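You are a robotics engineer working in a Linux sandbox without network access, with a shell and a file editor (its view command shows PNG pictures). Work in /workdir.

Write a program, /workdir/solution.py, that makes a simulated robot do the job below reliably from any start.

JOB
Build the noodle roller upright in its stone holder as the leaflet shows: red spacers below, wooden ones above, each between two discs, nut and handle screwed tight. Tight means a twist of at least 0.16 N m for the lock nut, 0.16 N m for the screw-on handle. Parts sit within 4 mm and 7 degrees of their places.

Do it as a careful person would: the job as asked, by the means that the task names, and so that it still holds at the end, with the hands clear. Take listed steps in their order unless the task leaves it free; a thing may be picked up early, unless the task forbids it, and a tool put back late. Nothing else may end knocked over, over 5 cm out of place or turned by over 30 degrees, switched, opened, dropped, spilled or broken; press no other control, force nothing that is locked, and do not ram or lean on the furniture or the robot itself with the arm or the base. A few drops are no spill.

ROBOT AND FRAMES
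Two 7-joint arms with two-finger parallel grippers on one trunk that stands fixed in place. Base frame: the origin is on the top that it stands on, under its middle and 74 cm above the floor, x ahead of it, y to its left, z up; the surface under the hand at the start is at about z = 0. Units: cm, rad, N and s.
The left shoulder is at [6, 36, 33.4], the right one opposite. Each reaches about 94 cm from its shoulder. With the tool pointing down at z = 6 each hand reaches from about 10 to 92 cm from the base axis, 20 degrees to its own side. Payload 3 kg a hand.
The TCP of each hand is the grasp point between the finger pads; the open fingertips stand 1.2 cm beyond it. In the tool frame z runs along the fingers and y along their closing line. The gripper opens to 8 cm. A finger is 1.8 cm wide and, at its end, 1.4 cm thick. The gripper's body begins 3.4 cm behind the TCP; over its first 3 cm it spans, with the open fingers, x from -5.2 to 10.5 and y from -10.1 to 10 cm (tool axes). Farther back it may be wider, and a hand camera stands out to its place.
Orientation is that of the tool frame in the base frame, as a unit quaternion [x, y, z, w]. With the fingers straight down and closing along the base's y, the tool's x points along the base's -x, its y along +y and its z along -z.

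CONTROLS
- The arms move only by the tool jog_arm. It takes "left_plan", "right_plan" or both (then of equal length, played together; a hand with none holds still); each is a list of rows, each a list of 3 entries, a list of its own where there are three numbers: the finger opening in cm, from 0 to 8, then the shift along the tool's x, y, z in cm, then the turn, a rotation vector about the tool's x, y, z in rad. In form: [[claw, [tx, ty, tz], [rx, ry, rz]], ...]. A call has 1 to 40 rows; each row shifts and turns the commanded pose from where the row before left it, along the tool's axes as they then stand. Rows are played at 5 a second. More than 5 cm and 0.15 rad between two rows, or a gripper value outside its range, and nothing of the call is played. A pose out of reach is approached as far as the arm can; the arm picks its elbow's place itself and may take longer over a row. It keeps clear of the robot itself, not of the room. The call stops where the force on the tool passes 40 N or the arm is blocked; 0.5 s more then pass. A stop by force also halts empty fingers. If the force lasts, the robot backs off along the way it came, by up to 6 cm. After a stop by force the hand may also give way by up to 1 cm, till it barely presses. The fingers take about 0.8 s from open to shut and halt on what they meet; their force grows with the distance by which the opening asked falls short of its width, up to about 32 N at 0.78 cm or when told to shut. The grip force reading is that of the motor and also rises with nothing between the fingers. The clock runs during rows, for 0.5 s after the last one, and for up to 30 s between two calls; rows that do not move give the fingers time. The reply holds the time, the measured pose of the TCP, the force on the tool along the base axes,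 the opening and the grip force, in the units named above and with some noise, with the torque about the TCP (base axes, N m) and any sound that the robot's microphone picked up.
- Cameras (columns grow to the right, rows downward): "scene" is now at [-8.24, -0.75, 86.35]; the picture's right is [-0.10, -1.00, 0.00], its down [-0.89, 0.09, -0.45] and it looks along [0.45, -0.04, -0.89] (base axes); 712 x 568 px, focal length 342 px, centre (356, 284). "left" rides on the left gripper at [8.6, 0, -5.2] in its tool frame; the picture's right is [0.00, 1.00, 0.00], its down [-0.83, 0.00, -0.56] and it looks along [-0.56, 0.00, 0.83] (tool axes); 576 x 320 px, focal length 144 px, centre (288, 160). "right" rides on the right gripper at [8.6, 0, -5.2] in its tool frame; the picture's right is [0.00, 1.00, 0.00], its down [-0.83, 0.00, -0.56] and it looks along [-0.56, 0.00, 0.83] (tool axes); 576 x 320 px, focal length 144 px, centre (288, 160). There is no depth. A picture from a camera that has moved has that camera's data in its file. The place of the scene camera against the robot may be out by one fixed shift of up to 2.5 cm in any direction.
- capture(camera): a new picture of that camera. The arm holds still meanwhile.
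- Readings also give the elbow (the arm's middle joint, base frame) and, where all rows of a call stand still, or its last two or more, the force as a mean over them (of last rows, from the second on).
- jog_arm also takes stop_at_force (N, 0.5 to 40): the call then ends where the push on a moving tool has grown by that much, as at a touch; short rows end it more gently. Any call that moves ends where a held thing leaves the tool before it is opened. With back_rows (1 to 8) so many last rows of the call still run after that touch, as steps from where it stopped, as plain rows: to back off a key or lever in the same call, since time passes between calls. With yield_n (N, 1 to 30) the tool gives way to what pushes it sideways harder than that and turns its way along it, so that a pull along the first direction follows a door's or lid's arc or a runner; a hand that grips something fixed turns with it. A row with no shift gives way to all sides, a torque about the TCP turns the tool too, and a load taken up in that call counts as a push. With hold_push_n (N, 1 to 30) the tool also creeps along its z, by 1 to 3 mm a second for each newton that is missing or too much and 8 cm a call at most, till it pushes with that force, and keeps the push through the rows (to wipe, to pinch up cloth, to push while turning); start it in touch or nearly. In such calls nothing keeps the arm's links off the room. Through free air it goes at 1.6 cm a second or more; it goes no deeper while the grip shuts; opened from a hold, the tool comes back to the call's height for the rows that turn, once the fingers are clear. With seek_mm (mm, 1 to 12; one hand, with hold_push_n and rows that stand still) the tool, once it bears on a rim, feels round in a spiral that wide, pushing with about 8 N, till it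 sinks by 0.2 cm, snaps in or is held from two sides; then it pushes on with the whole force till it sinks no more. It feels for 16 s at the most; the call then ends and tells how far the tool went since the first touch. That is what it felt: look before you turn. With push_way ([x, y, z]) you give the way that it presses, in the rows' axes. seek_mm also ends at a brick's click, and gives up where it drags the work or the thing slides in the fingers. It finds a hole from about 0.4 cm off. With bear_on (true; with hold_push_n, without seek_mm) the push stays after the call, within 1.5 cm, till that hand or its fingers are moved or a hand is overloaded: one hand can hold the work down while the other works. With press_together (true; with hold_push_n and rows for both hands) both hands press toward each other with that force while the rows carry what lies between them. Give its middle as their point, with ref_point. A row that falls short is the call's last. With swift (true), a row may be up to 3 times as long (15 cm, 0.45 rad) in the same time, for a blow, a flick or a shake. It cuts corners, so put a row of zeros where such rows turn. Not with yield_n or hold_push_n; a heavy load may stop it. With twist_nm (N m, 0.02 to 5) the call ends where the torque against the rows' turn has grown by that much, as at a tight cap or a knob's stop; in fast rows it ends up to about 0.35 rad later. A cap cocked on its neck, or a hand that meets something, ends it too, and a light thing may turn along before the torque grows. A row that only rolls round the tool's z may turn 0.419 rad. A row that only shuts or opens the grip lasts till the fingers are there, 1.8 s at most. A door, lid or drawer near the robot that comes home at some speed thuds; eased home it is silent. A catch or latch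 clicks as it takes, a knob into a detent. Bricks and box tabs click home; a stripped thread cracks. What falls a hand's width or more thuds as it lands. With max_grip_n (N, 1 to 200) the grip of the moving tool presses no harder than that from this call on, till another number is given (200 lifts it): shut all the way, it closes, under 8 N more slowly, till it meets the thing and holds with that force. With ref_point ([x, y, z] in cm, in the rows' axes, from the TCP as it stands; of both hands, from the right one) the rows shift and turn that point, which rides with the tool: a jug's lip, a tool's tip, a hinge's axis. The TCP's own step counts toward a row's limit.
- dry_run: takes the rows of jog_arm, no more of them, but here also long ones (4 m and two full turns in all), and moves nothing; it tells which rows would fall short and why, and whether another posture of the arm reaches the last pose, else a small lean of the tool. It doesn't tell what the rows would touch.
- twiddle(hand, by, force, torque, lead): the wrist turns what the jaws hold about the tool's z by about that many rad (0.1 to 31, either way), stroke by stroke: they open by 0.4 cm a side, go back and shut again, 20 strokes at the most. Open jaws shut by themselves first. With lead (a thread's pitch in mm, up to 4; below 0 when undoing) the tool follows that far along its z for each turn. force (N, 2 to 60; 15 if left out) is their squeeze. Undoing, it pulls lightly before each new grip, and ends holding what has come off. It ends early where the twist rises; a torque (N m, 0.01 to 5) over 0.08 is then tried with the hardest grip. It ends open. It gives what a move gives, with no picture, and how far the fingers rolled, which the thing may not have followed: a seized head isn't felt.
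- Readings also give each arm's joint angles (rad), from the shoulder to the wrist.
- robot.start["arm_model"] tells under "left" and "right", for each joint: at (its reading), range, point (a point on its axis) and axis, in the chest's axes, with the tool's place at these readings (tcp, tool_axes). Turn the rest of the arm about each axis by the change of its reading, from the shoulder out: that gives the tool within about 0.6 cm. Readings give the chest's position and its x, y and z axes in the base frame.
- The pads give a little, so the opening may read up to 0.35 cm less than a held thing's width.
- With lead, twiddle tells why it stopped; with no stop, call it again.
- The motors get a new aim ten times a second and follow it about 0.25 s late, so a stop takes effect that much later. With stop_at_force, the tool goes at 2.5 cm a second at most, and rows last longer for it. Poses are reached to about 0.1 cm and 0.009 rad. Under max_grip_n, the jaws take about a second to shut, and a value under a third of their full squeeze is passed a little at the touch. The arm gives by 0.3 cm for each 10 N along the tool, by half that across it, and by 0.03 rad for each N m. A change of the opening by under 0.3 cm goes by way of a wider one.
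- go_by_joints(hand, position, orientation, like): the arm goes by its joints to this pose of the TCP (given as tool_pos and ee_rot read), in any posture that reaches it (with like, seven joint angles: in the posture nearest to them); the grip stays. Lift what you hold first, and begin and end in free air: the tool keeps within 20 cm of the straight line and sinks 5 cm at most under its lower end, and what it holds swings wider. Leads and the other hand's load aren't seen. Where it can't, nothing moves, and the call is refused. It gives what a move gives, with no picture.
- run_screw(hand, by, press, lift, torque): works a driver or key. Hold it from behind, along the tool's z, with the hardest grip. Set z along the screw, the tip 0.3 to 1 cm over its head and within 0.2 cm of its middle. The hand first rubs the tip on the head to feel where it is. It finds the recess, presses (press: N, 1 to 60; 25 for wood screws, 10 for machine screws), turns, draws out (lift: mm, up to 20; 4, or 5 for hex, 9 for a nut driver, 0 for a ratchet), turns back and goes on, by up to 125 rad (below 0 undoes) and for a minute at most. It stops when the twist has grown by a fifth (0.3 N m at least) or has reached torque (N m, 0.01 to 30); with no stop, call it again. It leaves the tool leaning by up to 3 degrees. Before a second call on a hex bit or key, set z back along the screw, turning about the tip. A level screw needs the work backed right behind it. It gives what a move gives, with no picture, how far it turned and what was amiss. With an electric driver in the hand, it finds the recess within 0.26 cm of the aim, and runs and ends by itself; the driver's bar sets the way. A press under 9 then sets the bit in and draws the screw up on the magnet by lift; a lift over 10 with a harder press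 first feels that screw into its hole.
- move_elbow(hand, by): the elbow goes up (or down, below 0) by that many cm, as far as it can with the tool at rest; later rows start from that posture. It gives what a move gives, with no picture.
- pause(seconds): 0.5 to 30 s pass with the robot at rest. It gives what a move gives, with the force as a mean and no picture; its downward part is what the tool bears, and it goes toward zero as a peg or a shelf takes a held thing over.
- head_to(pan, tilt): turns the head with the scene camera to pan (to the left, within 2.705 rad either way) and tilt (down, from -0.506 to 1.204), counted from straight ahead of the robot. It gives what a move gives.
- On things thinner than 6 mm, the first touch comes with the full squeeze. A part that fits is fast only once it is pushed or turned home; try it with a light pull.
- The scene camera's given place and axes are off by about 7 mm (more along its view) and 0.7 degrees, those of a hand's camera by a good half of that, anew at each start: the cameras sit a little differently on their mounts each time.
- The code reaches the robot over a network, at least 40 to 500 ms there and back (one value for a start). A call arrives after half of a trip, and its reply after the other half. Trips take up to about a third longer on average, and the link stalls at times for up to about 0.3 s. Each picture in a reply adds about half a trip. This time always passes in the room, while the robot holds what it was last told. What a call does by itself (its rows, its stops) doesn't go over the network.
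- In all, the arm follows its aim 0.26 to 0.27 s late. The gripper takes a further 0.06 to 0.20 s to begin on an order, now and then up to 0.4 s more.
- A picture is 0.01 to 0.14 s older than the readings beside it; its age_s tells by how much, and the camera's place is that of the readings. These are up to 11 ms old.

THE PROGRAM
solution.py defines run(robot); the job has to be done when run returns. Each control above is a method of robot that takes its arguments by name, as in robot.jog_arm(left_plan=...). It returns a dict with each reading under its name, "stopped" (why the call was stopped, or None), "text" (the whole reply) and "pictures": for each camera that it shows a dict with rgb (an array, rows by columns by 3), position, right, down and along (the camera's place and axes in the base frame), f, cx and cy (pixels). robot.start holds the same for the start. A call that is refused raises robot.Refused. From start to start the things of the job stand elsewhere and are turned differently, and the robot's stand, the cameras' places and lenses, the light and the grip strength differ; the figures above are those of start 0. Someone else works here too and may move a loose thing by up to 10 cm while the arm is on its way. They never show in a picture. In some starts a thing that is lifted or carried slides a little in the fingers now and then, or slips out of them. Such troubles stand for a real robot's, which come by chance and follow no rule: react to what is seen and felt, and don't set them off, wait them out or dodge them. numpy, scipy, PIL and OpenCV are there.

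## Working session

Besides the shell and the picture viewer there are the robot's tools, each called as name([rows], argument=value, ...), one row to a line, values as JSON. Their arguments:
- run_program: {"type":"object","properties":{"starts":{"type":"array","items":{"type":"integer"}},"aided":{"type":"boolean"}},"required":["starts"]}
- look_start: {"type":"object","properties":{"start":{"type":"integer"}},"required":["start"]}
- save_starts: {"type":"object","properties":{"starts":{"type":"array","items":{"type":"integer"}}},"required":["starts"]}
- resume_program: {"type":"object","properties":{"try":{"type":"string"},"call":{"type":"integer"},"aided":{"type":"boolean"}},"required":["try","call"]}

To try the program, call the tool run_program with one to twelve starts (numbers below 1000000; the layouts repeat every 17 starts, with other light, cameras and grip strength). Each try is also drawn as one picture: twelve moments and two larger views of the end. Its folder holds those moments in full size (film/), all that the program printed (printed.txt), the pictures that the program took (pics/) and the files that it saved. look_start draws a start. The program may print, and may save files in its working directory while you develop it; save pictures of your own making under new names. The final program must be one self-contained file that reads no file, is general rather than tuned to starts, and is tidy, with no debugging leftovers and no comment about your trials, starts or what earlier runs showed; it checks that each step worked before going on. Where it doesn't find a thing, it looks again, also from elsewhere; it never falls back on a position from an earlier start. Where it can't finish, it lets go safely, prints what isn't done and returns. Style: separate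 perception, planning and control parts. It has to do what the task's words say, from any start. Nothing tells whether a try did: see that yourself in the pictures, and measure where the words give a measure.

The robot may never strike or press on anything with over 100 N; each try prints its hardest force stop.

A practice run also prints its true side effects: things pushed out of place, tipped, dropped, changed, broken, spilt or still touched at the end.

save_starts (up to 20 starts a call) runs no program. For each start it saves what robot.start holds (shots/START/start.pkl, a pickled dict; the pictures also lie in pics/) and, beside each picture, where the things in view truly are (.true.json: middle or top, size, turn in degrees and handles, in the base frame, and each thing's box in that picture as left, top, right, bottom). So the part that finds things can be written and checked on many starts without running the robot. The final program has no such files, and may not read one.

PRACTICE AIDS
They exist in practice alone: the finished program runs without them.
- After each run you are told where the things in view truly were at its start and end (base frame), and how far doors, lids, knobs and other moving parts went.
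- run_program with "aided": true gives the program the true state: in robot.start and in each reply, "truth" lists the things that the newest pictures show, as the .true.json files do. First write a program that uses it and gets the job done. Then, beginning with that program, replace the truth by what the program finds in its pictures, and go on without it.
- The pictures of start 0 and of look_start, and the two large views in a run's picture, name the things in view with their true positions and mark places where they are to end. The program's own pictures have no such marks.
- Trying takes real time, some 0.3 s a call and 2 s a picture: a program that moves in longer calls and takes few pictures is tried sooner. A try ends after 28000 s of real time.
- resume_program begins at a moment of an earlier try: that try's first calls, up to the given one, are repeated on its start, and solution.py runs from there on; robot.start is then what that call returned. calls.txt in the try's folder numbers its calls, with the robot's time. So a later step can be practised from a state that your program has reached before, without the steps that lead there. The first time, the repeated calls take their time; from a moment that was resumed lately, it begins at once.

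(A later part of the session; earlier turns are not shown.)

```bash
cd /workdir && cat src/b_see.py
```

```text
# ======================================================================================
# Perception
# ======================================================================================

# The mix of red, green and blue in which each colour stands out; for greys, plain brightness.
TONES = {"red": (1, -0.5, -0.5), "green": (-0.8, 1, -0.2), "gold": (0.4, 0.6, -1), "wood": (0.7, 0.3, -0.8),
         "steel": (0.3, 0.4, 0.3), "stone": (0.3, 0.4, 0.3)}
GREYS = ("steel", "stone")
ASKEW = 0.19                # a disc that seems to tilt less than this lies level
TABLE = np.mgrid[10:48:1.5, -45:40:1.5, 0:1].reshape(3, -1).T


def sample(image, pixels):
    """Values of an image between its pixels."""
    return ndimage.map_coordinates(image, np.moveaxis(pixels[..., ::-1], -1, 0), order=1, mode="nearest")


class Picture:
    """One picture of a hand's camera. `mount` is the camera's shift and turn against its stated
    place; it is shared by all pictures of that camera, so a better value improves them all."""
    COARSE = 4

    def __init__(self, shot, mount, balls):
        self.stated = Pose(np.array(shot["position"], float),
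                           Rotation.from_matrix(np.array([shot["right"], shot["down"], shot["along"]]).T).as_matrix())
        self.mount, self.focal, self.middle = mount, shot["f"], np.array([shot["cx"], shot["cy"]]) - 0.5
        self.size = np.array(shot["rgb"].shape[1::-1])
        self.robot_depth = self._depth_of(*balls)
        self.rgb = self._balanced(shot["rgb"].astype(np.float32))
        self.maps = {}

    def camera(self, mount=None):
        mount = self.mount if mount is None else mount
        return Pose(self.stated.to_base(mount[:3]), self.stated.R @ turn(mount[3:]))

    def project(self, points, mount=None):
        local = self.camera(mount).to_tool(points)
        return self.middle + self.focal * local[..., :2] / local[..., 2:].clip(0.5)

    def rays(self, pixels):
        flat = (pixels - self.middle) / self.focal
        return unit(np.concatenate([flat, np.ones_like(flat[..., :1])], -1)) @ self.camera().R.T

    def inside(self, pixels, border=2):
        return ((pixels >= border) & (pixels < self.size - 1 - border)).all(-1)

    def sees(self, points, wedges=()):
        """Whether points are in the picture and hidden neither by the robot nor by the leaflet."""
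        camera, pixels = self.camera(), self.project(points)
        lines = points - camera.p
        cells = (np.clip(pixels, 0, self.size - 1) / self.COARSE).astype(int)
        clear = np.linalg.norm(lines, axis=-1) < self.robot_depth[cells[..., 1], cells[..., 0]]
        for normals, offsets in wedges:
            slope = lines @ normals.T
            share = (offsets - normals @ camera.p) / np.where(slope == 0, 1e-9, slope)
            clear &= np.where(slope < 0, share, 0).max(-1) > np.where(slope >= 0, share, 1).min(-1).clip(None, 1)
        return clear & self.inside(pixels) & (lines @ camera.R[:, 2] > 1.5)

    def _depth_of(self, centres, radii):
        grid = np.stack(np.meshgrid(*(np.arange(0, n, self.COARSE) + self.COARSE / 2 for n in self.size)), -1)
        offsets = centres - self.camera().p
        outside = np.linalg.norm(offsets, axis=1) > radii + 1
        along = self.rays(grid) @ offsets[outside].T
        hit = (along > 0) & ((offsets[outside] ** 2).sum(1) - along ** 2 < radii[outside] ** 2)
        return np.where(hit, along, np.inf).min(-1)

    def _balanced(self, rgb):
        """The picture with the table turned neutral grey."""
        pixels = self.project(TABLE[self.sees(TABLE)]).round().astype(int)
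        table = rgb[pixels[:, 1], pixels[:, 0]] if len(pixels) > 60 else rgb[::4, ::4].reshape(-1, 3)
        logs = np.log(table + 4)
        return rgb / np.exp(np.median(logs - logs[:, 1:2], 0))

    def tone(self, colour):
        if ("tone", colour) not in self.maps:
            self.maps["tone", colour] = ndimage.gaussian_filter(self.rgb @ np.float32(TONES[colour]), 0.7)
        return self.maps["tone", colour]

    def edges(self):
        """Edge directions as doubled angles, with a length from 0 (flat) to 1 (sharp)."""
        if "edges" not in self.maps:
            down, right = np.gradient(self.tone("steel"))
            slope = right + 1j * down
            self.maps["edges"] = ndimage.gaussian_filter(slope ** 2 / (np.abs(slope) ** 2 + 12), 0.7)
        return self.maps["edges"]

    def mask(self, colour):
        """1 where the picture has this colour, else 0."""
        if ("mask", colour) not in self.maps:
            logs = np.log(ndimage.gaussian_filter(self.rgb, (0.6, 0.6, 0)) + 4)
            a, b = logs[..., 0] - logs[..., 1], logs[..., 1] - logs[..., 2]
            masks = {"red": a - 1.5 * b.clip(0) > 0.3, "green": (a < -0.2) & (b > 0),
                     "gold": (b > 0.42) & (b > 2.1 * a) & (a > -0.05),
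                     "wood": (a > 0.04) & (a < 0.4) & (b > 0.12) & (b < 0.6) & (b > 1.1 * a) & (b < 3 * a)}
            masks["gold"] |= ndimage.binary_dilation(masks["gold"], iterations=3) & (logs[..., 1] > 5.25)    # glints
            self.maps.update({("mask", name): mask.astype(np.float32) for name, mask in masks.items()})
        return self.maps["mask", colour]


def trace(corners, spacing):
    """Evenly spaced points on a closed convex curve and their outward normals."""
    hull = cv2.convexHull(corners.astype(np.float32))[:, 0].astype(float)
    steps = np.roll(hull, -1, 0) - hull
    lengths = np.linalg.norm(steps, axis=1).clip(1e-6)
    ends = np.cumsum(lengths)
    count = int(np.clip(ends[-1] / spacing, 12, 110))
    marks = (np.arange(count) + 0.5) * ends[-1] / count
    side = np.searchsorted(ends, marks)
    along = steps[side] / lengths[side, None]
    return hull[side] + along * (marks - ends[side] + lengths[side])[:, None], along[:, ::-1] * (1, -1)


def outline(picture, thing):
    """Pixels and normals of a thing's edges, and which of them belong to its silhouette."""
    kind = thing.kind
    curves = [trace(picture.project(np.vstack([thing.ring(*ring) for ring in kind.rings])), 1.2)]
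    height = (picture.camera().p - thing.centre) @ thing.axis
    if abs(height) > kind.length / 2 + 1:
        faces = [trace(picture.project(thing.ring(np.sign(height) * kind.length / 2, r)), 1.2) for r in kind.face]
        hull = curves[0][0].astype(np.float32)
        for pixels, normals in faces:
            depth = np.array([cv2.pointPolygonTest(hull, tuple(pixel), True) for pixel in pixels])
            curves.append((pixels[depth > 1.2], normals[depth > 1.2]))
    pixels, normals = (np.vstack(part) for part in zip(*curves))
    return pixels, normals, np.arange(len(pixels)) < len(curves[0][0])


@dataclass
class Sighting:
    """Where the middle of a thing lies in a picture; `weight` turns a pixel error into standard errors."""
    picture: Picture
    pixel: np.ndarray
    weight: np.ndarray
    support: float

    def error(self, centre, mount=None):
        return self.weight @ (self.picture.project(centre, mount) - self.pixel)


def edge_strength(picture, colour, pixels, normals, rim):
    """How sharp an edge crosses each normal, from 0 to 1; a coloured rim has to fall off outward."""
    def slope(image):
        return sample(image, pixels - 0.7 * normals) - sample(image, pixels + 0.7 * normals)

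    strength = np.abs(slope(picture.tone("steel")))
    if colour not in GREYS:
        strength = np.where(rim, slope(picture.tone(colour)).clip(0), 0.5 * strength)
    return strength * picture.inside(pixels)


def sight(picture, thing, reach, wedges=()):
    """Finds a thing's outline within `reach` cm of where it is expected; None if it is not there."""
    if not picture.sees(thing.centre, wedges):
        return None
    pixels, normals, rim = outline(picture, thing)
    scale = picture.focal / picture.camera().to_tool(thing.centre)[2]
    wave = 0.2 * scale if thing.kind is DISC else 0.0
    span = max(reach * scale, 1.5)
    steps = np.linspace(-span, span, min(2 * int(span) + 3, 45))
    shifts = np.stack(np.meshgrid(steps, steps), -1).reshape(-1, 2)
    strength = edge_strength(picture, thing.kind.colour, pixels + shifts[:, None], normals, rim)
    scores = (strength / (strength + 10)).mean(1).reshape(len(steps), -1)
    scores = ndimage.gaussian_filter(scores, 0.5 * wave / (steps[1] - steps[0]), mode="nearest").ravel()
    shift = shifts[np.argmax(scores * (1 - 0.15 * (shifts ** 2).sum(1) / span ** 2))]
    middle = picture.project(thing.centre)
    stretch = (normals[:, :, None] * (pixels - middle)[:, None]).reshape(-1, 4)
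    design = np.column_stack([normals, rim, stretch])
    prior = np.r_[0.3, 0.3, 2.0, np.full(4, 60.0 if thing.kind is DISC else 1000.0)]
    fit = np.r_[shift, np.zeros(5)]
    for width in (2.5, 1.8, 1.5):
        offsets = np.linspace(-1, 1, 25) * (width + 1.5 * wave)
        start = pixels + fit[:2] + (design[:, 2:] @ fit[2:])[:, None] * normals
        strength = edge_strength(picture, thing.kind.colour, start + offsets[:, None, None] * normals, normals, rim)
        peak = strength.max(0).clip(1e-3)
        crest = (strength - 0.7 * peak).clip(0) * (np.abs(offsets[:, None] - offsets[strength.argmax(0)]) < 1.2)
        found = offsets @ crest / crest.sum(0).clip(1e-6)
        trust = peak ** 2 / (peak ** 2 + 25) * (strength[[0, -1]].max(0) < 0.95 * peak)
        step = np.zeros(7)
        for _ in range(4):
            weights = trust / (1 + ((found - design @ step) / (0.6 + wave)) ** 2)
            normal = design.T @ (weights[:, None] * design) + np.diag(prior)
            step = np.linalg.solve(normal, design.T @ (weights * found) - prior * np.r_[0, 0, fit[2:]])
        fit += step
    information = np.linalg.inv(np.linalg.inv(normal)[:2, :2] * (0.8 + wave) ** 2 + 0.15 ** 2 * np.eye(2))
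    return Sighting(picture, middle + fit[:2], np.linalg.cholesky(information).T, weights.mean())


def locate(thing, pictures, ways, wedges=(), support=0.35):
    """Moves a thing to where the pictures show it; None if they do not.
    Each row of `ways` is a direction in which it may be off, as long as its likely error."""
    ways, found = np.array(ways, float), thing
    for reach in (2 * np.linalg.norm(ways, axis=1).max(), 0.25):
        sightings = [sight(picture, found, reach, wedges) for picture in pictures]
        sightings = [sighting for sighting in sightings if sighting and sighting.support > support]
        if not sightings:
            return None

        def errors(x):
            return np.concatenate([sighting.error(thing.centre + x @ ways) for sighting in sightings] + [x])

        found = thing.at(thing.centre + least_squares(errors, np.zeros(len(ways)), loss="soft_l1", f_scale=2).x @ ways)
    return found


def level(doubt):
    """The ways in which a thing at a known height may be off."""
    return doubt * np.array([EX, EY])


def calibrate(things, pictures, wedges=()):
    """Improves the cameras' mounts and the things' places until all pictures agree.
    The things stand at known heights, and the pictures look at them from several sides."""
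    mounts = list({id(picture.mount): picture.mount for picture in pictures}.values())
    spread = np.tile([0.25, 0.25, 0.5, 0.006, 0.006, 0.006], len(mounts))
    for reach in (1.0, 0.4):
        seen = [(k, [id(m) for m in mounts].index(id(picture.mount)), sight(picture, thing, reach, wedges))
                for picture in pictures for k, thing in enumerate(things)
                if picture.focal * thing.kind.radius / np.linalg.norm(thing.centre - picture.stated.p) > 4
                and picture.sees(thing.ring(thing.kind.length / 2, thing.kind.radius, 8), wedges).all()]
        seen = [entry for entry in seen if entry[2] and entry[2].support > 0.6]
        before = np.array([thing.centre for thing in things])

        def errors(x):
            trial, shifts = x[:len(spread)].reshape(-1, 6), x[len(spread):].reshape(-1, 2)
            centres = before + np.column_stack([shifts, np.zeros(len(shifts))])
            return np.concatenate([sighting.error(centres[k], trial[m]) for k, m, sighting in seen]
                                  + [x[:len(spread)] / spread, 0.3 * shifts.ravel()])

        x = least_squares(errors, np.r_[np.ravel(mounts), np.zeros(2 * len(things))], loss="soft_l1",
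                          f_scale=1.5, x_scale=np.r_[spread, np.full(2 * len(things), 0.3)], max_nfev=15).x
        for mount, better in zip(mounts, x[:len(spread)].reshape(-1, 6)):
            mount[:] = better
        for thing, shift in zip(things, x[len(spread):].reshape(-1, 2)):
            thing.centre = thing.centre + (*shift, 0)


def table_grid(height, step, around=None, radius=0.0):
    """Points at one height over the whole table, or within `radius` of a point."""
    if around is None:
        return np.mgrid[4:67:step, -66:48:step, height:height + 0.5].reshape(3, -1).T
    offsets = np.mgrid[-radius:radius + 1e-6:step, -radius:radius + 1e-6:step, 0:1].reshape(3, -1).T
    return offsets + (*around[:2], height)


def vote(pictures, centres, radius, wedges, score):
    """The mean of score(picture, centres) over the pictures that show each centre, near ones first."""
    total, weights = np.zeros(len(centres)), np.full(len(centres), 0.05)
    for picture in pictures:
        seen = picture.sees(centres, wedges)
        size = picture.focal * radius / np.linalg.norm(centres[seen] - picture.stated.p, axis=1)
        weight = ((size - 1.5) / 5).clip(0, 1)
        total[seen] += weight * score(picture, centres[seen])
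        weights[seen] += weight
    return total / weights


def colour_score(kind, axis):
    """Scores how well a patch of the kind's colour fills its silhouette and no more."""
    low, high = kind.rings[0][0], kind.rings[-1][0]
    angles = np.arange(12)[:, None, None] * np.pi / 6 + 0.1

    def score(picture, centres):
        rays = centres - picture.stated.p
        first = unit(np.cross(rays, axis + 1e-3 * EX))
        ways = np.cos(angles) * first + np.sin(angles) * unit(np.cross(rays, first))
        along = (ways @ axis)[..., None]
        middle = centres + (low + high) / 2 * axis
        rim = kind.radius * unit(ways - along * axis) + (high - low) / 2 * np.tanh(4 * along) * axis
        margin = 0.35 + 1.5 * np.linalg.norm(rays, axis=1, keepdims=True) / picture.focal
        mask = picture.mask(kind.colour)
        inner = sample(mask, picture.project(middle + np.array([0.8, 0.55])[:, None, None, None] * rim))
        return inner.mean((0, 1)) - 0.8 * sample(mask, picture.project(middle + rim + margin * ways)).mean(0)

    return score


def end_score(kind, axis):
    """Scores what tells how a part is turned: the dark bore in a spacer's end, the edges of a handle's ferrule."""
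    def ferrule(picture, centres):
        points = np.vstack([Thing(kind, np.zeros(3), axis).ring(FERRULE_AT + along, 0.8, 6) for along in (-0.5, 0)])
        return 0.3 * sample(np.abs(picture.edges()), picture.project(centres[:, None] + points)).mean(1)

    def bore(picture, centres):
        facing = unit(picture.stated.p - centres) @ axis
        ends = centres + np.sign(facing)[:, None] * kind.length / 2 * axis
        brightness, ring = picture.tone("steel"), Thing(kind, np.zeros(3), axis).ring(0.0, 0.95, 8)
        around = np.percentile(sample(brightness, picture.project(ends[:, None] + ring)), 20, axis=1)
        return (1 - sample(brightness, picture.project(ends)) / (around + 1)).clip(0, 0.3) * (np.abs(facing) > 0.3)

    if kind is HANDLE and axis[2] < 0.7:
        return ferrule
    return bore if kind.face else lambda picture, centres: 0.0


def edge_score(*curves):
    """Scores how well edges run along some curves, each given as points from the centre."""
    def score(picture, centres):
        total = 0.0
        for curve in curves:
            pixels = picture.project(centres[:, None] + curve)
            steps = np.diff(pixels, axis=1) @ (1, 1j)
            edges = sample(picture.edges(), (pixels[:, 1:] + pixels[:, :-1]) / 2)
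            total -= (edges * np.exp(-2j * np.angle(steps))).real.mean(1) / len(curves)
        return total

    return score


def face_score(kind):
    """Scores the rings on the top face of an upright grey thing."""
    rings = [Thing(kind, np.zeros(3)).ring(kind.length / 2, radius, count)
             for radius, count in zip(kind.face, (12, 24))]
    return edge_score(*(np.vstack([ring, ring[:1]]) for ring in rings))


def best_apart(scores, centres, floor, apart, count):
    """Numbers of the best-scoring centres that lie apart from each other."""
    chosen, scores = [], scores.copy()
    while len(chosen) < count and len(scores) and scores.max() > floor:
        chosen.append(int(np.argmax(scores)))
        scores[np.linalg.norm((centres - centres[chosen[-1]])[:, :2], axis=1) < apart] = -1
    return chosen


def rest_poses(kind):
    """The heights and axes at which a loose part can rest."""
    if kind is DISC:
        return [(PEG_HEIGHT, UP), (kind.length / 2, UP)]
    lying = [(kind.radius, heading(angle)) for angle in np.arange(24 if kind is HANDLE else 12) * np.pi / 12]
    return lying if kind is GRIP else [(kind.length / 2, UP)] + lying


def poses_like(thing):
    """The heights and axes at which a thing rests much as it did."""
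    swings = [0.0] if thing.upright else [0.0, -0.12, 0.12, -0.24, 0.24]
    return [(thing.centre[2], turn(swing * UP) @ thing.axis) for swing in swings]


def clear_of(grid, taken):
    rods = [rod for thing in taken for rod in thing.rods()]
    return grid[(rod_distance(grid, rods) > 0.6) & (trunk_distance(grid) > 1.5)]


def find_coloured(kind, pictures, wedges, count, taken=(), like=None):
    """Up to `count` parts of one kind, the clearest first, away from the things already taken.
    With `like`, only those that lie near that thing and rest as it does."""
    def coloured(picture, points):
        return sample(ndimage.maximum_filter(picture.mask(kind.colour), 3), picture.project(points))

    places, scores, things = {}, [], []
    for number, (height, axis) in enumerate(poses_like(like) if like else rest_poses(kind)):
        if height not in places:
            grid = table_grid(height, 0.35, like and like.centre, 3.0)
            places[height] = clear_of(grid[vote(pictures, grid, kind.radius, wedges, coloured) > 0.45], taken)
        votes = sum(vote(pictures, places[height], kind.radius, wedges, score(kind, axis))
                    for score in (colour_score, end_score)) - 0.05 * (number > 0 and kind is not GRIP)
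        for k in best_apart(votes, places[height], 0.4, 2.0, count + 3):
            scores.append(votes[k])
            things.append(Thing(kind, places[height][k], axis))
    centres = np.array([thing.centre for thing in things])
    apart = max(1.8 * kind.radius, 0.7 * kind.length)
    return [things[k] for k in best_apart(np.array(scores), centres, 0.4, apart, count)]


def find_askew(disc, pictures, wedges):
    """A disc with its true height and tilt, for after a fall it may lean on a peg or on the board's edge."""
    pictures = [picture for picture in pictures if picture.sees(disc.ring(0.0, DISC.radius, 8), wedges).all()
                and np.linalg.norm(disc.centre - picture.stated.p) < 56]
    if len(pictures) < 3:
        return disc
    circle, random = Thing(DISC, np.zeros(3)).ring(0.0, 1.0, 20), np.random.default_rng(0)
    masks = [ndimage.gaussian_filter(picture.mask("gold"), 1.2) for picture in pictures]
    mean, spread = np.r_[disc.centre, 0, 0], np.array([0.6, 0.6, 0.8, 0.3, 0.3])
    for _ in range(9):
        trials = random.normal(mean, spread, (200, 5))
        spokes = np.einsum("nij,kj->nki", turn(trials[:, 3:] @ (EX, EY)), circle)
        inner, outer = (trials[:, None, :3] + radius * spokes for radius in (2.3, 3.0))
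        scores = sum(sample(mask, picture.project(inner)) - sample(mask, picture.project(outer))
                     for mask, picture in zip(masks, pictures)).mean(1)
        best = trials[np.argsort(-scores)[:25]]
        mean, spread = best.mean(0), 1.15 * best.std(0)
    if np.linalg.norm(mean[3:]) > ASKEW:
        return Thing(DISC, mean[:3], turn(mean[3:] @ (EX, EY)) @ UP)
    heights = [height for height, _ in rest_poses(DISC) if abs(height - mean[2]) < 0.45]
    return Thing(DISC, np.r_[mean[:2], (heights or mean[2:])[0]])


def find_grey(kind, pictures, wedges, taken=(), around=None):
    """The holder or the nut, away from the things already taken; None if nothing looks like it."""
    grid = clear_of(table_grid(kind.length / 2, 0.3 if kind is NUT else 0.5, around, 3.0), taken)
    scores = vote(pictures, grid, kind.radius, wedges, face_score(kind))
    return Thing(kind, grid[np.argmax(scores)]) if len(grid) and scores.max() > 0.25 else None


def find_spindle(pictures, wedges, like=None):
    """The lying spindle: a green grip with a straight shaft leading from it."""
    best, found = 0.3, None
    for grip in find_coloured(GRIP, pictures, wedges, 2, like=like and like.piece(GRIP, GRIP_AT)):
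        grip = locate(grip, pictures, level(0.4), wedges) or grip
        bearing = np.arctan2(grip.axis[1], grip.axis[0])
        for angle in bearing + np.add.outer([0, np.pi], np.radians(np.arange(-16, 16.1, 0.6))).ravel():
            axis = unit(heading(angle) + SPINDLE_SLOPE * UP)
            spindle = Thing(SPINDLE, grip.centre - GRIP_AT * axis, axis)
            sides = [np.linspace(-7, 12, 20)[:, None] * axis + side * heading(angle + np.pi / 2)
                     for side in (-0.45, 0.45)]
            score = vote(pictures, spindle.centre[None], GRIP.radius, wedges, edge_score(*sides))[0]
            if score > best:
                best, found = score, spindle
    grip = found and locate(found.piece(GRIP, GRIP_AT), pictures, [0.8 * found.axis * (1, 1, 0)], wedges)
    return grip.piece(SPINDLE, -GRIP_AT) if grip else found


def find_leaflet(pictures):
    """The leaflet as a wedge, found by its pale foot on the dark table; None if that does not show."""
    def score(picture, feet):
        brightness = np.log(picture.tone("steel").clip(0) + 10)
        above, ahead = (feet[:, None] + line + band * way for way in (0.36 * back + UP, -back))
        contrast = sample(brightness, picture.project(above)) - sample(brightness, picture.project(ahead))
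        seen = picture.sees(above) & picture.sees(ahead)
        return ((contrast / 0.4).clip(-1, 1) * seen) @ signs, seen @ np.abs(signs)

    places = np.r_[np.linspace(-0.49, 0.49, 22), -0.55, -0.52, 0.52, 0.55]
    signs = np.where(np.abs(places) < 0.5, 1.0, -0.5)
    foot, yaw = np.array([52.0, -8.0, 0.0]), 0.0
    for band, step, span, turns in ((1.6, 1.0, 28, np.linspace(-0.4, 0.4, 21)), (0.9, 0.3, 1.8, np.linspace(-0.05, 0.05, 9))):
        grid, trials = table_grid(0.0, step, foot, span), []
        grid = grid[(grid[:, 0] > 36) & (grid[:, 0] < 66)]
        for angle in yaw + turns:
            back, line = heading(angle), LEAFLET_WIDTH * places[:, None] * heading(angle + np.pi / 2)
            total, seen = np.sum([score(picture, grid) for picture in pictures], 0)
            trials.append((total / (seen + 10), angle))
        top = max(scores.max() for scores, _ in trials)
        foot = np.vstack([grid[scores > top - 0.015] for scores, _ in trials]).mean(0)
        yaw = np.mean([angle for scores, angle in trials if scores.max() > top - 0.015])
    return leaflet_wedge(foot, yaw) if top > 0.35 else None


def find_near(thing, pictures, wedges, others):
    """A loose thing again, close to where it was; None if it is gone."""
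    if thing.kind is SPINDLE:
        found = find_spindle(pictures, wedges, thing)
        along = found and (found.centre - thing.centre) @ found.axis
        return found and found.at(found.centre - along * (abs(along) < 2) * found.axis)
    if thing.kind.colour in GREYS:
        rough = find_grey(thing.kind, pictures, wedges, others, thing.centre)
    else:
        rough = next(iter(find_coloured(thing.kind, pictures, wedges, 1, others, thing)), None)
    return rough and locate(rough, pictures, level(0.12 * thing.kind.radius + 0.15), wedges)


def find_tip(layout, pictures, doubt):
    """The standing spindle's tip near where it was, by its thread or by the nut on it; None if it does not show."""
    kind, height = (NUT, SEATS[NUT]) if NUT in layout.mounted else (THREAD, TIP_HEIGHT - THREAD.length / 2)
    mark = locate(Thing(kind, np.r_[layout.tip[:2], height]), pictures, level(doubt), support=0.3)
    return mark and np.r_[mark.centre[:2], TIP_HEIGHT]


def find_held(held, pose, picture):
    """A held part again, in tool axes; None if it does not show."""
    across = np.cross(pose.R[:, 1], pose.R @ held.axis)
    found = locate(held.carried(pose), [picture], [0.4 * across, 0.05 * pose.R[:, 1]])
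    return found and found.carried(pose.inverse())


def share_coloured(picture, colours, points):
    """The share of the points that show one of the colours."""
    return np.max([sample(picture.mask(colour), picture.project(points)) for colour in colours], 0).mean()


@dataclass
class Layout:
    """Where things stand. `tip` is known once the spindle stands; `mounted` is what it carries.
    The `pegs` of the discs' board are where the discs were first seen."""
    leaflet: tuple = None
    holder: Thing = None
    loose: list = field(default_factory=list)
    tip: np.ndarray = None
    mounted: list = field(default_factory=list)
    pegs: list = field(default_factory=list)

    def wanted(self):
        """How many parts of each kind should lie about."""
        return Counter(STACK + [NUT, HANDLE] + [SPINDLE] * (self.tip is None)) - Counter(self.mounted)

    def missing(self):
        return self.wanted() - Counter(thing.kind for thing in self.loose)

    def stack_top(self):
        return COLLAR_TOP + sum(kind.length for kind in self.mounted)

    def wedges(self):
        """What may hide a loose part."""
        wedges = [self.leaflet, column(self.holder.centre, HOLDER.radius, HOLDER.length)]
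        if self.tip is not None:
            wedges += [column(self.tip, DISC.radius + 0.4, self.stack_top() + WOOD.length)]
        return wedges

    def others(self, thing):
        return [other for other in self.loose if other is not thing]

    def survey(self, high, low=()):
        """Finds everything afresh in pictures from high up and, if there are any, from lower down."""
        pictures = [*high, *low]
        self.leaflet = find_leaflet(high) or self.leaflet
        holder = self.leaflet and find_grey(HOLDER, pictures, [self.leaflet])
        if holder is None:
            return False
        holder = locate(holder, pictures, level(0.5), [self.leaflet]) or holder
        if self.tip is not None and np.linalg.norm(holder.centre - self.holder.centre) > 0.6:
            self.tip = self.tip + holder.centre - self.holder.centre
        self.holder, wanted = holder, self.wanted()
        wedges = self.wedges()
        found = [find_spindle(pictures, wedges)] if wanted[SPINDLE] else []
        for kind in (DISC, RED, WOOD, HANDLE):
            found += find_coloured(kind, pictures, wedges, wanted[kind], [holder, *filter(None, found)])
        if wanted[NUT]:
            found.append(find_grey(NUT, pictures, wedges, [holder, *self.pegs, *filter(None, found)]))
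        found = [find_askew(thing, pictures, wedges) if thing.kind is DISC and self.pegs else thing
                 for thing in filter(None, found)]
        self.loose = [thing if thing.kind is SPINDLE else locate(thing, pictures, level(0.3), wedges) or thing
                      for thing in found]
        return True

    def disturbed(self, picture):
        """Whether the picture shows bare table where a coloured part should lie."""
        for thing in self.loose:
            body = thing.piece(GRIP, GRIP_AT) if thing.kind is SPINDLE else thing
            points = body.ring(0.2 * body.kind.length, 0.7 * body.kind.radius, 12)
            size = picture.focal * body.kind.radius / np.linalg.norm(body.centre - picture.stated.p)
            if body.kind.colour not in GREYS and size > 4 and picture.sees(points, self.wedges()).all():
                if share_coloured(picture, ("red", "green", "gold", "wood"), points) < 0.1:
                    return True
        return False

    def shows_on_top(self, picture, kind):
        """Whether a part of this kind lies on top of the stack."""
        top = Thing(kind, np.r_[self.tip[:2], self.stack_top() + kind.length])
        points = top.ring(0.0, 1.9 if not self.mounted else 1.05, 24)
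        near = (points - top.centre) @ (picture.stated.p - top.centre) > 0
        return share_coloured(picture, [kind.colour], points[near]) > 0.4
```

```bash
cd /workdir && cat src/c_plan.py
```

```text
# ======================================================================================
# Planning
# ======================================================================================

# Balls that enclose the links, as (link, x, y, z, radius) from the shoulder with all joints at 0.
LINK_BALLS = np.array(
    [(0, -3, 0, -27, 10.0), (0, 0, 0, -20, 7.0), (1, 0, 0, -12, 6.3), (1, 0, 0, -5, 6.3)]
    + [(1, 0, y, 0, 6.3) for y in (-6.5, 0, 6.5)]
    + [(2, 0, 0, z, 6.3) for z in (8, 15)] + [(3, 1, 0, 22, 6.3)]
    + [(3, 8.25, y, 31.6, 6.3) for y in (-5, 0, 5)]
    + [(4, 3, 0, 38, 6.3), (4, 0, 0, 43, 6.2), (5, 0, 0, 49, 6.0)]
    + [(5, 0, s * y, z, r) for y, z, r in ((3, 55, 5), (7, 62, 4), (7, 70, 5.3)) for s in (-1, 1)]
    + [(6, 0, 0, 70, 5.4), (6, -8.8, 0, 66, 5.0), (6, -8.8, 0, 71, 5.0)]
    + [(7, -8.8, 0, 76, 4.9), (7, -8.8, 6, 77, 3.2)], float)
# Balls that enclose the gripper's body, its box and its camera, as (x, y, z, radius) in tool axes.
BODY_BALLS = np.array(
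    [(0, y, -5.4, 2.25) for y in np.linspace(-8.2, 8.2, 9)]
    + [(0, y, -8.8, 2.9) for y in np.linspace(-7.6, 7.6, 5)]
    + [(-3.5, 0, -6.0, 2.7), (-3.5, 0, -7.5, 2.7), (9.6, 0, -6.6, 2.8), (5.5, 0, -8.4, 1.8)], float)
# The same for one finger, with y counted from its pad.
FINGER_BALLS = np.array([(-0.35, 0.7, 0.5, 0.72), (0.35, 0.7, 0.5, 0.72), (-0.35, 0.75, -0.4, 0.75),
                         (0.35, 0.75, -0.4, 0.75), (0, 1.45, -1.4, 1.1), (0, 1.8, -2.6, 1.2)])
# The room's fixed walls as wedges: the window ahead and the tall panel behind the left shoulder.
WALLS = [(np.array([-EX]), np.array([-73.0])), (np.array([EX, -EY]), np.array([-9.0, -53.0]))]
FOOT_BERTH = 2.8            # the robot stops a hand this far from an arm's foot
FINGERTIP = 1.2             # beyond the TCP
NO_LOAD = np.zeros((0, 4))


def hand_balls(opening, load=NO_LOAD):
    """Balls of the gripper at this opening and of what it holds, in tool axes."""
    finger = FINGER_BALLS + (0, opening / 2, 0, 0)
    return np.vstack([BODY_BALLS, finger, finger * (1, -1, 1, 1), load])


class Kinematics:
    """One arm as a chain of turning joints; every method works on many postures at once."""

    def __init__(self, start, side):
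        model = start["arm_model"][side]
        chest, axes = np.array(start["chest position"]), np.array(start["chest axes"]).T
        self.low, self.high = np.array(model["range"]).T
        self._set_chain(np.array(model["point"]) @ axes.T + chest, unit(np.array(model["axis"]) @ axes.T),
                        axes @ model["tcp"] + chest, axes @ np.array(model["tool_axes"]).T)
        tcp, tool_axes, points, joint_axes, _ = self.forward(-np.array([model["at"]]))
        self._set_chain(points[0], joint_axes[0], tcp[0], tool_axes[0])
        self.shoulder = self.points[0]

    def _set_chain(self, points, axes, tcp, tool_axes):
        self.points, self.axes, self.tcp = points, axes, tcp
        self.tool_axes = Rotation.from_matrix(tool_axes).as_matrix()
        self.cross = np.array([np.cross(np.eye(3), axis) for axis in axes])

    def forward(self, q):
        """TCP, tool axes, joint points, joint axes and each link's motion."""
        R, t = np.tile(np.eye(3), (len(q), 1, 1)), np.zeros((len(q), 3))
        points, axes, links = [], [], [(R, t)]
        for angle, point, axis, K in zip(q.T[:, :, None, None], self.points, self.axes, self.cross):
            points.append(R @ point + t)
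            axes.append(R @ axis)
            R = R @ (np.eye(3) + np.sin(angle) * K + (1 - np.cos(angle)) * (K @ K))
            t = points[-1] - R @ point
            links.append((R, t))
        return R @ self.tcp + t, R @ self.tool_axes, np.stack(points, 1), np.stack(axes, 1), links

    def pose(self, q):
        p, R = self.forward(np.array([q]))[:2]
        return Pose(p[0], R[0])

    def solve(self, p, R, q, steps=36):
        """Postures near the seeds `q` that reach the poses, eased away from the joints' ends."""
        q = np.array(q, float)
        for step in range(steps):
            tcp, tool_axes, points, axes, _ = self.forward(q)
            error = np.hstack([(p - tcp) / 30, turn_vector(R @ tool_axes.transpose(0, 2, 1))])
            Jt = np.concatenate([np.cross(axes, tcp[:, None] - points) / 30, axes], 2)
            J = Jt.transpose(0, 2, 1)
            ease = np.maximum(self.low + 0.45 - q, 0) - np.maximum(q - self.high + 0.45, 0)
            ease = ease[..., None] * (0.6 if step < steps - 6 else 0.0)
            move = (ease + Jt @ np.linalg.solve(J @ Jt + 4e-4 * np.eye(6), error[..., None] - J @ ease))[..., 0]
            move *= np.minimum(1, 0.5 / np.abs(move).max(1, keepdims=True).clip(1e-9))
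            q = np.clip(q + move, self.low + 0.02, self.high - 0.02)
        return q, np.linalg.norm(error, axis=1) < 1.5e-3

    def slack(self, q):
        return np.minimum(q - self.low, self.high - q).min(-1)

    def balls(self, q, hand):
        """Centres (postures, balls, 3) and radii of the links' balls followed by the hand's."""
        tcp, tool_axes, _, _, links = self.forward(q)
        centres = [links[int(link)][0] @ (self.shoulder + (x, y, z)) + links[int(link)][1]
                   for link, x, y, z, _ in LINK_BALLS]
        of_hand = hand[:, :3] @ tool_axes.transpose(0, 2, 1) + tcp[:, None]
        return np.concatenate([np.stack(centres, 1), of_hand], 1), np.r_[LINK_BALLS[:, 4], hand[:, 3]]


def ball_gap(centres, radii, other_centres, other_radii):
    """Smallest gap between two sets of balls, for each posture."""
    squared = ((centres ** 2).sum(-1)[..., None] + (other_centres ** 2).sum(-1)[..., None, :]
               - 2 * centres @ np.swapaxes(other_centres, -1, -2))
    return (np.sqrt(squared.clip(0)) - radii[:, None] - other_radii).min((-1, -2))


@dataclass
class Room:
    """What a hand must keep off: rods (end, end, radius), drums (centre, radius, top) and wedges."""
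    rods: list = field(default_factory=list)
    drums: list = field(default_factory=list)
    wedges: list = field(default_factory=list)

    def distance(self, points):
        """Distance to the nearest thing, the table left out."""
        gap = rod_distance(points, self.rods)
        for measures in self.drums:
            gap = np.minimum(gap, drum_distance(points, *measures))
        for normals, offsets in self.wedges + WALLS:
            gap = np.minimum(gap, (points @ normals.T - offsets).max(-1))
        return gap

    def hand_gap(self, poses, hand):
        """Clearance of the hand alone in each pose; only the fingertips may come near the table."""
        centres = np.array([pose.to_base(hand[:, :3]) for pose in poses])
        above = (centres[..., 2] - hand[:, 3])[:, :len(BODY_BALLS)]
        gap = np.minimum(self.distance(centres), trunk_distance(centres, FOOT_BERTH)) - hand[:, 3]
        return np.minimum(gap.min(1), above.min(1))


def room_of(layout, skip=None, roller=True):
    """The room as the layout has it, if wished without one loose thing or without the roller in its holder.
    While nothing is known, all below the leaflet's ridge is kept off."""
    if layout.holder is None:
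        return Room(wedges=[(np.array([UP, -EX]), np.array([LEAFLET_HEIGHT + 1, -35.0]))])
    room = Room(drums=[(layout.holder.centre, HOLDER.radius, HOLDER.length)] * roller, wedges=[layout.leaflet])
    for thing in layout.others(skip) + layout.pegs:
        if thing.upright:
            room.drums.append((thing.centre, thing.kind.radius, thing.ring(thing.kind.length / 2, thing.kind.radius)[:, 2].max()))
        else:
            room.rods += thing.rods()
    if roller and layout.tip is not None:
        room.drums += [(layout.tip, DISC.radius, min(layout.stack_top(), SEATS[NUT])),
                       (layout.tip, NUT.radius, max(layout.stack_top(), TIP_HEIGHT))]
    return room


@dataclass
class Move:
    """A pose to travel to, the poses that are then reached by jogging, and what speaks against them."""
    entry: Pose
    way: list = field(default_factory=list)
    cost: float = 0.0
    thing: Thing = None       # for a grasp, what it takes
    offset: float = 0.0       # and how far along it

    @property
    def goal(self):
        return self.way[-1] if self.way else self.entry


class Planner:
    """Postures and joint paths of one arm that keep clear of the room and of the robot itself."""
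    LINK_MARGIN, BATCH = 1.0, 300

    def __init__(self, kinematics, room, hand, other_arm, random):
        self.kin, self.room, self.hand, self.other_arm, self.random = kinematics, room, hand, other_arm, random

    def gaps(self, q, links_only=False):
        """Clearance of each posture from the room and from the robot."""
        centres, radii = self.kin.balls(q, self.hand)
        link = np.r_[LINK_BALLS[:, 0], np.full(len(self.hand), 8)]
        moving = link >= 2
        padded = (radii + self.LINK_MARGIN * (link < 8))[moving]
        from_room = np.minimum(self.room.distance(centres[:, moving]), centres[:, moving, 2]) - padded
        from_post = (post_distance(centres[:, moving]) - radii[moving]).min(1) + 1.0
        pairs = ((link >= 6, link <= 2, -1.0), (link == 5, link <= 1, -0.5), (link == 8, link == 5, 4.0))
        from_robot = np.min([ball_gap(centres[:, a], radii[a], centres[:, b], radii[b]) + more for a, b, more in pairs]
                            + [ball_gap(centres[:, moving], radii[moving], *self.other_arm), from_post], 0)
        return from_room[:, (link[moving] < 8) | (not links_only)].min(1), from_robot

    def postures(self, poses, near, tries=24):
        """Postures that reach the poses with the elbow up, and for each the number of its pose."""
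        seeds = self.random.uniform(self.kin.low, self.kin.high, (len(poses), tries, 7))
        p = np.repeat([pose.p for pose in poses], tries, 0)
        R = np.repeat([pose.R for pose in poses], tries, 0)
        bearing = np.arctan2(*(p - self.kin.shoulder).T[1::-1]).reshape(-1, tries) * self.kin.axes[0, 2]
        seeds[..., 0] = bearing + self.random.normal(0, 0.6, bearing.shape)
        seeds[..., 1:4] = self.random.normal((0.3, 0, 2.3), (0.4, 0.6, 0.4), bearing.shape + (3,))
        seeds[:, 0] = near
        q, reached = self.kin.solve(p, R, seeds.reshape(-1, 7))
        reached &= self.kin.forward(q)[2][:, 3, 2] > self.kin.shoulder[2] - 2
        return q[reached], np.repeat(np.arange(len(poses)), tries)[reached]

    def ranked(self, moves, now, wrist=None):
        """(move, posture at its entry), the best of each batch first; `wrist` is a wished angle of the last joint."""
        moves = sorted(moves, key=lambda move: move.cost + self.random.uniform(0, 1.5))
        for first in range(0, min(len(moves), 4 * self.BATCH), self.BATCH):
            yield from self._ranked(moves[first:first + self.BATCH], now, wrist)[:8]

    def _ranked(self, moves, now, wrist):
        q, k = self.postures([move.entry for move in moves], now, int(np.clip(1500 / len(moves), 8, 40)))
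        if not len(q):
            return []
        from_room, from_robot = self.gaps(q)
        ends, reached, links, slack = q, np.ones(len(q), bool), from_room, self.kin.slack(q)
        for stage in range(len(moves[0].way)):
            goals, before = [moves[i].way[stage] for i in k], ends
            ends, there = self.kin.solve(np.array([goal.p for goal in goals]), np.array([goal.R for goal in goals]), ends, 12)
            reached &= there & (np.abs(ends - before).max(1) < 0.8)
            links, from_robot = np.minimum((links, from_robot), self.gaps(ends, links_only=True))
            slack = np.minimum(slack, self.kin.slack(ends))
        elbow_in = (1 - self.kin.forward(q)[2][:, 3, 1] / self.kin.shoulder[1]).clip(0)
        merit = (np.minimum(from_room, links + 2).clip(None, 4) / 4 + from_robot.clip(None, 7) / 4
                 + 4 * slack.clip(None, 0.4) - 0.12 * np.linalg.norm(q - now, axis=1) - 1.5 * elbow_in
                 - [moves[i].cost for i in k])
        if wrist is not None:
            merit -= np.abs(q[:, 6] - wrist)
        usable = reached & (from_room > 0.8) & (links > -0.5) & (from_robot > 1.5) & (slack > 0.06)
        order = [i for i in np.argsort(-merit) if usable[i]]
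        fresh = [i for n, i in enumerate(order[:80])
                 if not any(k[j] == k[i] and np.abs(q[j] - q[i]).max() < 0.6 for j in order[:n])]
        return [(moves[k[i]], q[i]) for i in fresh]

    def _line(self, a, b):
        return np.linspace(a, b, int(np.abs(b - a).max() / 0.045) + 2)

    def _spare(self, q, ends, berth):
        """Clearance beyond what a path needs: `berth` in the open, less near its two ends."""
        from_room, from_robot = self.gaps(q)
        away = np.linalg.norm(self.kin.forward(q)[0][:, None] - ends[0], axis=-1)
        need = np.minimum(berth, (ends[1] - 0.3 + 0.3 * (away - 3).clip(0)).min(1))
        return np.minimum(from_room - need, from_robot - min(2.5, ends[2].min() - 0.4))

    def _free(self, a, b, ends, berth):
        line = self._line(a, b)
        return all(self._spare(part, ends, berth).min() >= 0 for part in (line[2::5], line) if len(part))

    def _vias(self, a, b, ends, berth, count=110):
        """Clear postures scattered round the way from a to b, the shortest detours first."""
        share = self.random.choice([0.0, 0.25, 0.5, 0.75, 1.0], count)[:, None]
        seeds = a + share * (b - a) + self.random.normal(0, 0.12, (count, 7))
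        p, R = self.kin.forward(seeds)[:2]
        lifted, _ = self.kin.solve(p + self.random.normal((0, 0, 10), (6, 6, 8), (count, 3)), R, seeds, 8)
        scattered = np.clip(seeds + self.random.normal(0, 0.4, (count, 7)), self.kin.low + 0.1, self.kin.high - 0.1)
        vias = np.vstack([lifted, scattered])
        vias = vias[(self._spare(vias, ends, berth) > 0.5) & (self.kin.slack(vias) > 0.08)]
        return vias[np.argsort(np.linalg.norm(vias - a, axis=1) + np.linalg.norm(vias - b, axis=1))]

    def path(self, a, b, berth):
        """Postures after `a`, ending with `b`, joined by clear straight lines; None if none is found."""
        ends = (self.kin.forward(np.array([a, b]))[0], *self.gaps(np.array([a, b])))
        if self._free(a, b, ends, berth):
            return self._hops(a, b)
        from_a, to_b = [], []
        for via in self._vias(a, b, ends, berth)[:70]:
            first, second = self._free(a, via, ends, berth), self._free(via, b, ends, berth)
            if first and second:
                return self._hops(a, via) + self._hops(via, b)
            pairs = [(via, other) for other in to_b[:4] if first] + [(other, via) for other in from_a[:4] if second]
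            for one, two in pairs:
                if self._free(one, two, ends, berth):
                    return self._hops(a, one) + self._hops(one, two) + self._hops(two, b)
            from_a += [via] * first
            to_b += [via] * second
        return None

    def _hops(self, a, b):
        """Cuts a joint line into pieces whose TCP stays as near to straight as go_by_joints asks."""
        tcp = self.kin.forward(self._line(a, b))[0]
        chord = tcp[-1] - tcp[0]
        along = np.clip((tcp - tcp[0]) @ chord / max(chord @ chord, 1e-6), 0, 1)
        bow = np.linalg.norm(tcp - tcp[0] - along[:, None] * chord, axis=1).max()
        if bow < 15 and tcp[:, 2].min() > min(tcp[0, 2], tcp[-1, 2]) - 3.5:
            return [b]
        return self._hops(a, (a + b) / 2) + self._hops((a + b) / 2, b)


YAWS = np.arange(24) * np.pi / 12
LEANS = np.arange(-4, 5) * 0.16
HOVER = 7.0
DIP, LET_GO, WAY_OUT = 0.21, 0.6, 5.5     # of a hand that sets a part down on the stack
CAMERA, GAZE = np.array([8.6, 0, -5.2]), unit([-0.47, 0, 0.88])     # in tool axes
BALANCED = (-1.5, -2.6, 0.0, 1.0)         # places along the spindle at which it does not swing in the fingers
ANYWHERE = (4.0, 6.5, 9.0, 0.0, -3.6)
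OPENINGS = {DISC: 6.8, SPINDLE: 3.5}
RESTS = {"left": ((42, 36, 33), -1.92), "right": ((42, -46, 33), 1.75)}


def opening_for(kind):
    return OPENINGS.get(kind, 4.8)


def load_of(held):
    """Balls round a held thing, in tool axes."""
    return np.array([(*point, radius) for start, end, radius in held.rods()
                     for point in np.linspace(start, end, int(np.linalg.norm(end - start) / 1.5) + 2)]
                    if held.kind is not DISC else [(*point, 0.6) for point in held.ring(0, 2.0, 10)])


def rest_moves(side):
    """Poses out of the other arm's way from which the camera overlooks the table."""
    place, yaw = RESTS[side]
    poses = [(Pose(place + rise * UP, pointing_down(yaw + swing)), 4 * abs(swing) + 0.1 * rise)
             for swing in (0, -0.3, 0.3) for rise in (0, 5, 12)]
    return [Move(pose, cost=cost) for pose, cost in poses]


def view_moves(target, yaw, distance, room, lean=0.0):
    """Poses from which the camera sees a point from about that far, looking toward about `yaw`."""
    moves = []
    for swing in (0, -0.4, 0.4):
        R = pointing_down(yaw + swing, lean)
        for farther in (0, 4, 10, 22):
            for shift in (0 * EX, -5 * EX, 5 * EX, 6 * EY, -6 * EY):
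                pose = Pose(target + shift - R @ (CAMERA + (distance + farther) * GAZE), R)
                moves.append(Move(pose, cost=abs(swing) + 0.1 * farther + 0.12 * np.linalg.norm(shift)))
    gaps = room.hand_gap([move.goal for move in moves], hand_balls(8.0))
    return [move for move, gap in zip(moves, gaps) if gap > 4.5]


def grips(thing, offsets):
    """The ways to grip a loose thing from above, as (tool axes, offset along the thing, cost).
    The camera of a hand that takes a lying thing is on the side of its upper end."""
    yaw = np.arctan2(-thing.axis[1], -thing.axis[0])
    if thing.kind is SPINDLE:
        return [(pointing_down(yaw, lean), offset, 3 * abs(lean) + 0.2 * rank)
                for rank, offset in enumerate(offsets) for lean in LEANS[2:-2]]
    if thing.axis[2] == 1:
        yaws = [(angle, 0.0) for angle in YAWS]
    elif thing.upright:     # askew: the fingers have to meet its level diameter
        yaws = [(yaw + flip + swing, 8 * abs(swing)) for flip in (0, np.pi) for swing in (0, -0.15, 0.15, -0.3, 0.3)]
    else:
        yaws = [(yaw, 0.0)] + [(yaw + np.pi, 0.0)] * (thing.kind is not HANDLE)
    offset = {DISC: 0.5, HANDLE: 2.0}.get(thing.kind, 0.0)
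    return [(pointing_down(angle, lean), offset, cost + 5 * abs(lean)) for angle, cost in yaws for lean in LEANS]


def grasp_pose(thing, R, offset):
    """The pose for one of these grips, with the fingertips just clear of the table or the discs' board."""
    leaning = 0.5 * abs(R[2, 0])
    point = thing.centre + offset * thing.axis + (leaning if thing.upright else 0.2) * UP
    return Pose(np.r_[point[:2], max(point[2], FINGERTIP + 0.18 + leaning)], R)


def seat_gap(layout, spindle, pose):
    """How far a hand that takes the spindle in this pose will be from the holder when it is in."""
    floor = np.r_[layout.holder.centre[:2], BORE_FLOOR]
    seated = upright_moves(spindle.carried(pose.inverse()), floor, 0.0, 0.0)[0].goal
    return Room(drums=[(floor, HOLDER.radius, HOLDER.length)]).hand_gap([seated], hand_balls(1.0))[0]


def grasp_moves(layout, kind, offsets=BALANCED):
    """Ways to take one of the loose parts of a kind; the spindle at one of the `offsets`."""
    moves, hand, whole_room = [], hand_balls(opening_for(kind)), room_of(layout)
    for thing in (thing for thing in layout.loose if thing.kind is kind):
        options, room = grips(thing, offsets), room_of(layout, thing)
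        poses = [grasp_pose(thing, R, offset) for R, offset, _ in options]
        gaps = np.min([room.hand_gap([pose.moved(rise * UP) for pose in poses], hand) for rise in (0, 2, 4)], 0)
        if kind is SPINDLE and offsets is BALANCED:
            gaps = np.minimum(gaps, [seat_gap(layout, thing, pose) for pose in poses]) - 0.6
        for rise, least, extra in ((HOVER, 3.0, 0.0), (2 * HOVER, 1.5, 0.6), (HOVER, 0.5, 2.0)):
            aloft = whole_room.hand_gap([pose.moved(rise * UP) for pose in poses], hand)
            moves += [Move(pose.moved(rise * UP), [pose], cost + extra + 3 * max(1.2 - gap, 0), thing, offset)
                      for pose, (_, offset, cost), gap, above in zip(poses, options, gaps, aloft)
                      if gap > -0.1 and above > least]
    return moves


def pulling_moves(layout):
    """Ways to draw the lying spindle over the table to where there is room to lift it."""
    spindle = next(thing for thing in layout.loose if thing.kind is SPINDLE)
    room, places = room_of(layout, spindle), []
    balls, shares = load_of(spindle), np.linspace(0, 1, 7)
    for shift in (length * heading(yaw) for length in (3, 6, 9, 13) for yaw in YAWS[::2]):
        swept = balls[:, :3] + shares[:, None, None] * shift
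        gaps = (np.minimum(room.distance(swept), trunk_distance(swept, 1.0)) - balls[:, 3]).min(1)
        there = replace(layout, loose=layout.others(spindle) + [spindle.at(spindle.centre + shift)])
        if gaps.min() > min(gaps[0] - 0.1, 2.0) and swept[-1, :, 0].min() > 8:
            costs = [move.cost for move in grasp_moves(there, SPINDLE)]
            places += [(np.mean(sorted(costs)[:4]) + 0.08 * np.linalg.norm(shift), shift)] if costs else []
    moves = [replace(move, way=[move.goal, move.goal.moved(shift)], cost=move.cost + cost)
             for cost, shift in sorted(places, key=lambda place: place[0])[:6]
             for move in grasp_moves(layout, SPINDLE, ANYWHERE)]
    hand = hand_balls(opening_for(SPINDLE))
    return [move for move in moves if room.hand_gap(
        [move.way[0].moved(share * (move.goal.p - move.way[0].p)) for share in shares[1:]], hand).min() > 0.5]


def upright_axes(held):
    """Tool axes, all round, with which a held thing stands upright."""
    R = pointing_down(0.0)
    return [turn(yaw * UP) @ turn_onto(R @ held.axis, UP) @ R for yaw in YAWS]


def upright_moves(held, foot, rise, sink):
    """Poses that hold a thing upright with its foot `rise` above a point, to be lowered to `sink` below it."""
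    poses = [Pose(foot - R @ held.foot, R) for R in upright_axes(held)]
    return [Move(pose.moved((rise + more) * UP), [pose.moved(-sink * UP)], 0.3 * more)
            for pose in poses for more in (0, 3)]


def setting_moves(layout, held, start):
    """Ways to put a held part down, as it stood or lay, on a free spot of the table near `start`."""
    spots = np.mgrid[18:48:3.0, -15:36:3.0, 0:1].reshape(3, -1).T
    spots = spots[rod_distance(spots, [rod for peg in layout.pegs for rod in peg.rods()]) > 10]
    spots = spots[np.argsort(-np.minimum(room_of(layout).distance(spots), trunk_distance(spots, 4.0)))[:30]]
    axes = upright_axes(held) if held.upright else [pointing_down(yaw) for yaw in YAWS]
    height = held.kind.length / 2 if held.upright else held.kind.radius
    poses = [Pose(spot + height * UP - R @ held.centre, R) for spot in spots for R in axes[::2]]
    moves = [Move(pose.moved(HOVER * UP), [pose], 0.03 * np.linalg.norm(pose.p - start)) for pose in poses]
    return clear_moves(moves, room_of(layout), hand_balls(8.0, load_of(held)), 1.0)


def offering_moves(held):
    """Poses in which the left hand holds out a part, its axis level, to the right hand."""
    moves = []
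    for bearing in -np.pi / 2 + np.array([0, -0.3, 0.3]):
        R = pointing_sideways(bearing, 0.0) @ turn(np.pi / 4 * UP)
        R = turn_onto(R @ held.axis, -R[:, 2]) @ R
        moves += [Move(Pose((x, 0, 46) - R @ held.centre, R), cost=abs(bearing + np.pi / 2)) for x in (38, 46)]
    return moves


def accepting_moves(part, giver):
    """Poses from which a hand goes straight on to take a part by its far end, across the giver's fingers."""
    across = unit(np.cross(giver.R[:, 1], part.axis))
    axes = [np.array([np.cross(side * across, part.axis), side * across, part.axis]).T for side in (1, -1)]
    return [Move(Pose(part.centre - 1.5 * HOVER * part.axis, R)) for R in axes]


def pinch_of(held):
    """The middle of the stretch along which the pads press on a held part, in tool axes."""
    line = held.centre + np.linspace(-0.5, 0.5, 11)[:, None] * held.kind.length * held.axis
    on_pads = line[np.abs(line[:, 2] - 0.15) < FINGERTIP - 0.15]
    return on_pads.mean(0) if len(on_pads) else held.centre


def swing_poses(pose, centre, stages):
    """Poses that swing a hand round the part it holds on the spindle until it lies nearly level."""
    angle = np.pi / 2 - DIP - np.arctan2(pose.R[2, 0], -pose.R[2, 2])
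    return [pose.turned(share * angle * pose.R[:, 1], centre) for share in np.linspace(0, 1, stages + 1)[1:]]


def lowering_moves(layout, held, moves):
    """Adds to the moves that put a part over the tip the swing, the way down to its seat and the way out."""
    longer = []
    for move in moves:
        centre = move.goal.to_base(held.centre)
        swing = swing_poses(move.goal, centre, 5)
        drop = centre[2] - layout.stack_top() - held.kind.length / 2 - LET_GO
        down = [swing[-1].moved(-share * drop * UP) for share in (0.33, 0.67, 1.0)]
        out = down[-1].moved(-WAY_OUT * unit(down[-1].R[:, 2] * (1, 1, 0)) + 0.5 * WAY_OUT * UP)
        longer.append(Move(move.entry, move.way + swing + down + [out], move.cost))
    around, hand = room_of(layout, roller=False), hand_balls(opening_for(held.kind))
    gaps = [around.hand_gap(move.way[-5:], hand).min() for move in longer]
    return [Move(move.entry, move.way, move.cost + max(3 - gap, 0)) for move, gap in zip(longer, gaps) if gap > 0.3]


def clear_moves(moves, room, hand, least):
    """The moves at whose goals the hand keeps off the room, the tight ones made dearer."""
    gaps = room.hand_gap([move.goal for move in moves], hand)
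    return [Move(move.entry, move.way, move.cost + max(least + 2.5 - gap, 0))
            for move, gap in zip(moves, gaps) if gap > least]


def steadying_moves(layout):
    """Ways to take the standing spindle's grip between the holder and the first disc."""
    moves = []
    for bearing in np.radians(np.arange(-10, 141, 10)):
        R = pointing_sideways(bearing, np.radians(15))
        pose = Pose(np.r_[layout.tip[:2], 7.1] - 0.85 * R[:, 2], R)
        moves += [Move(pose.moved(-back * heading(bearing)), [pose], 0.8 * abs(bearing - 1.5) + 0.1 * back) for back in (6, 9)]
    return clear_moves(moves, room_of(layout, roller=False), hand_balls(5.0), -0.5)
```

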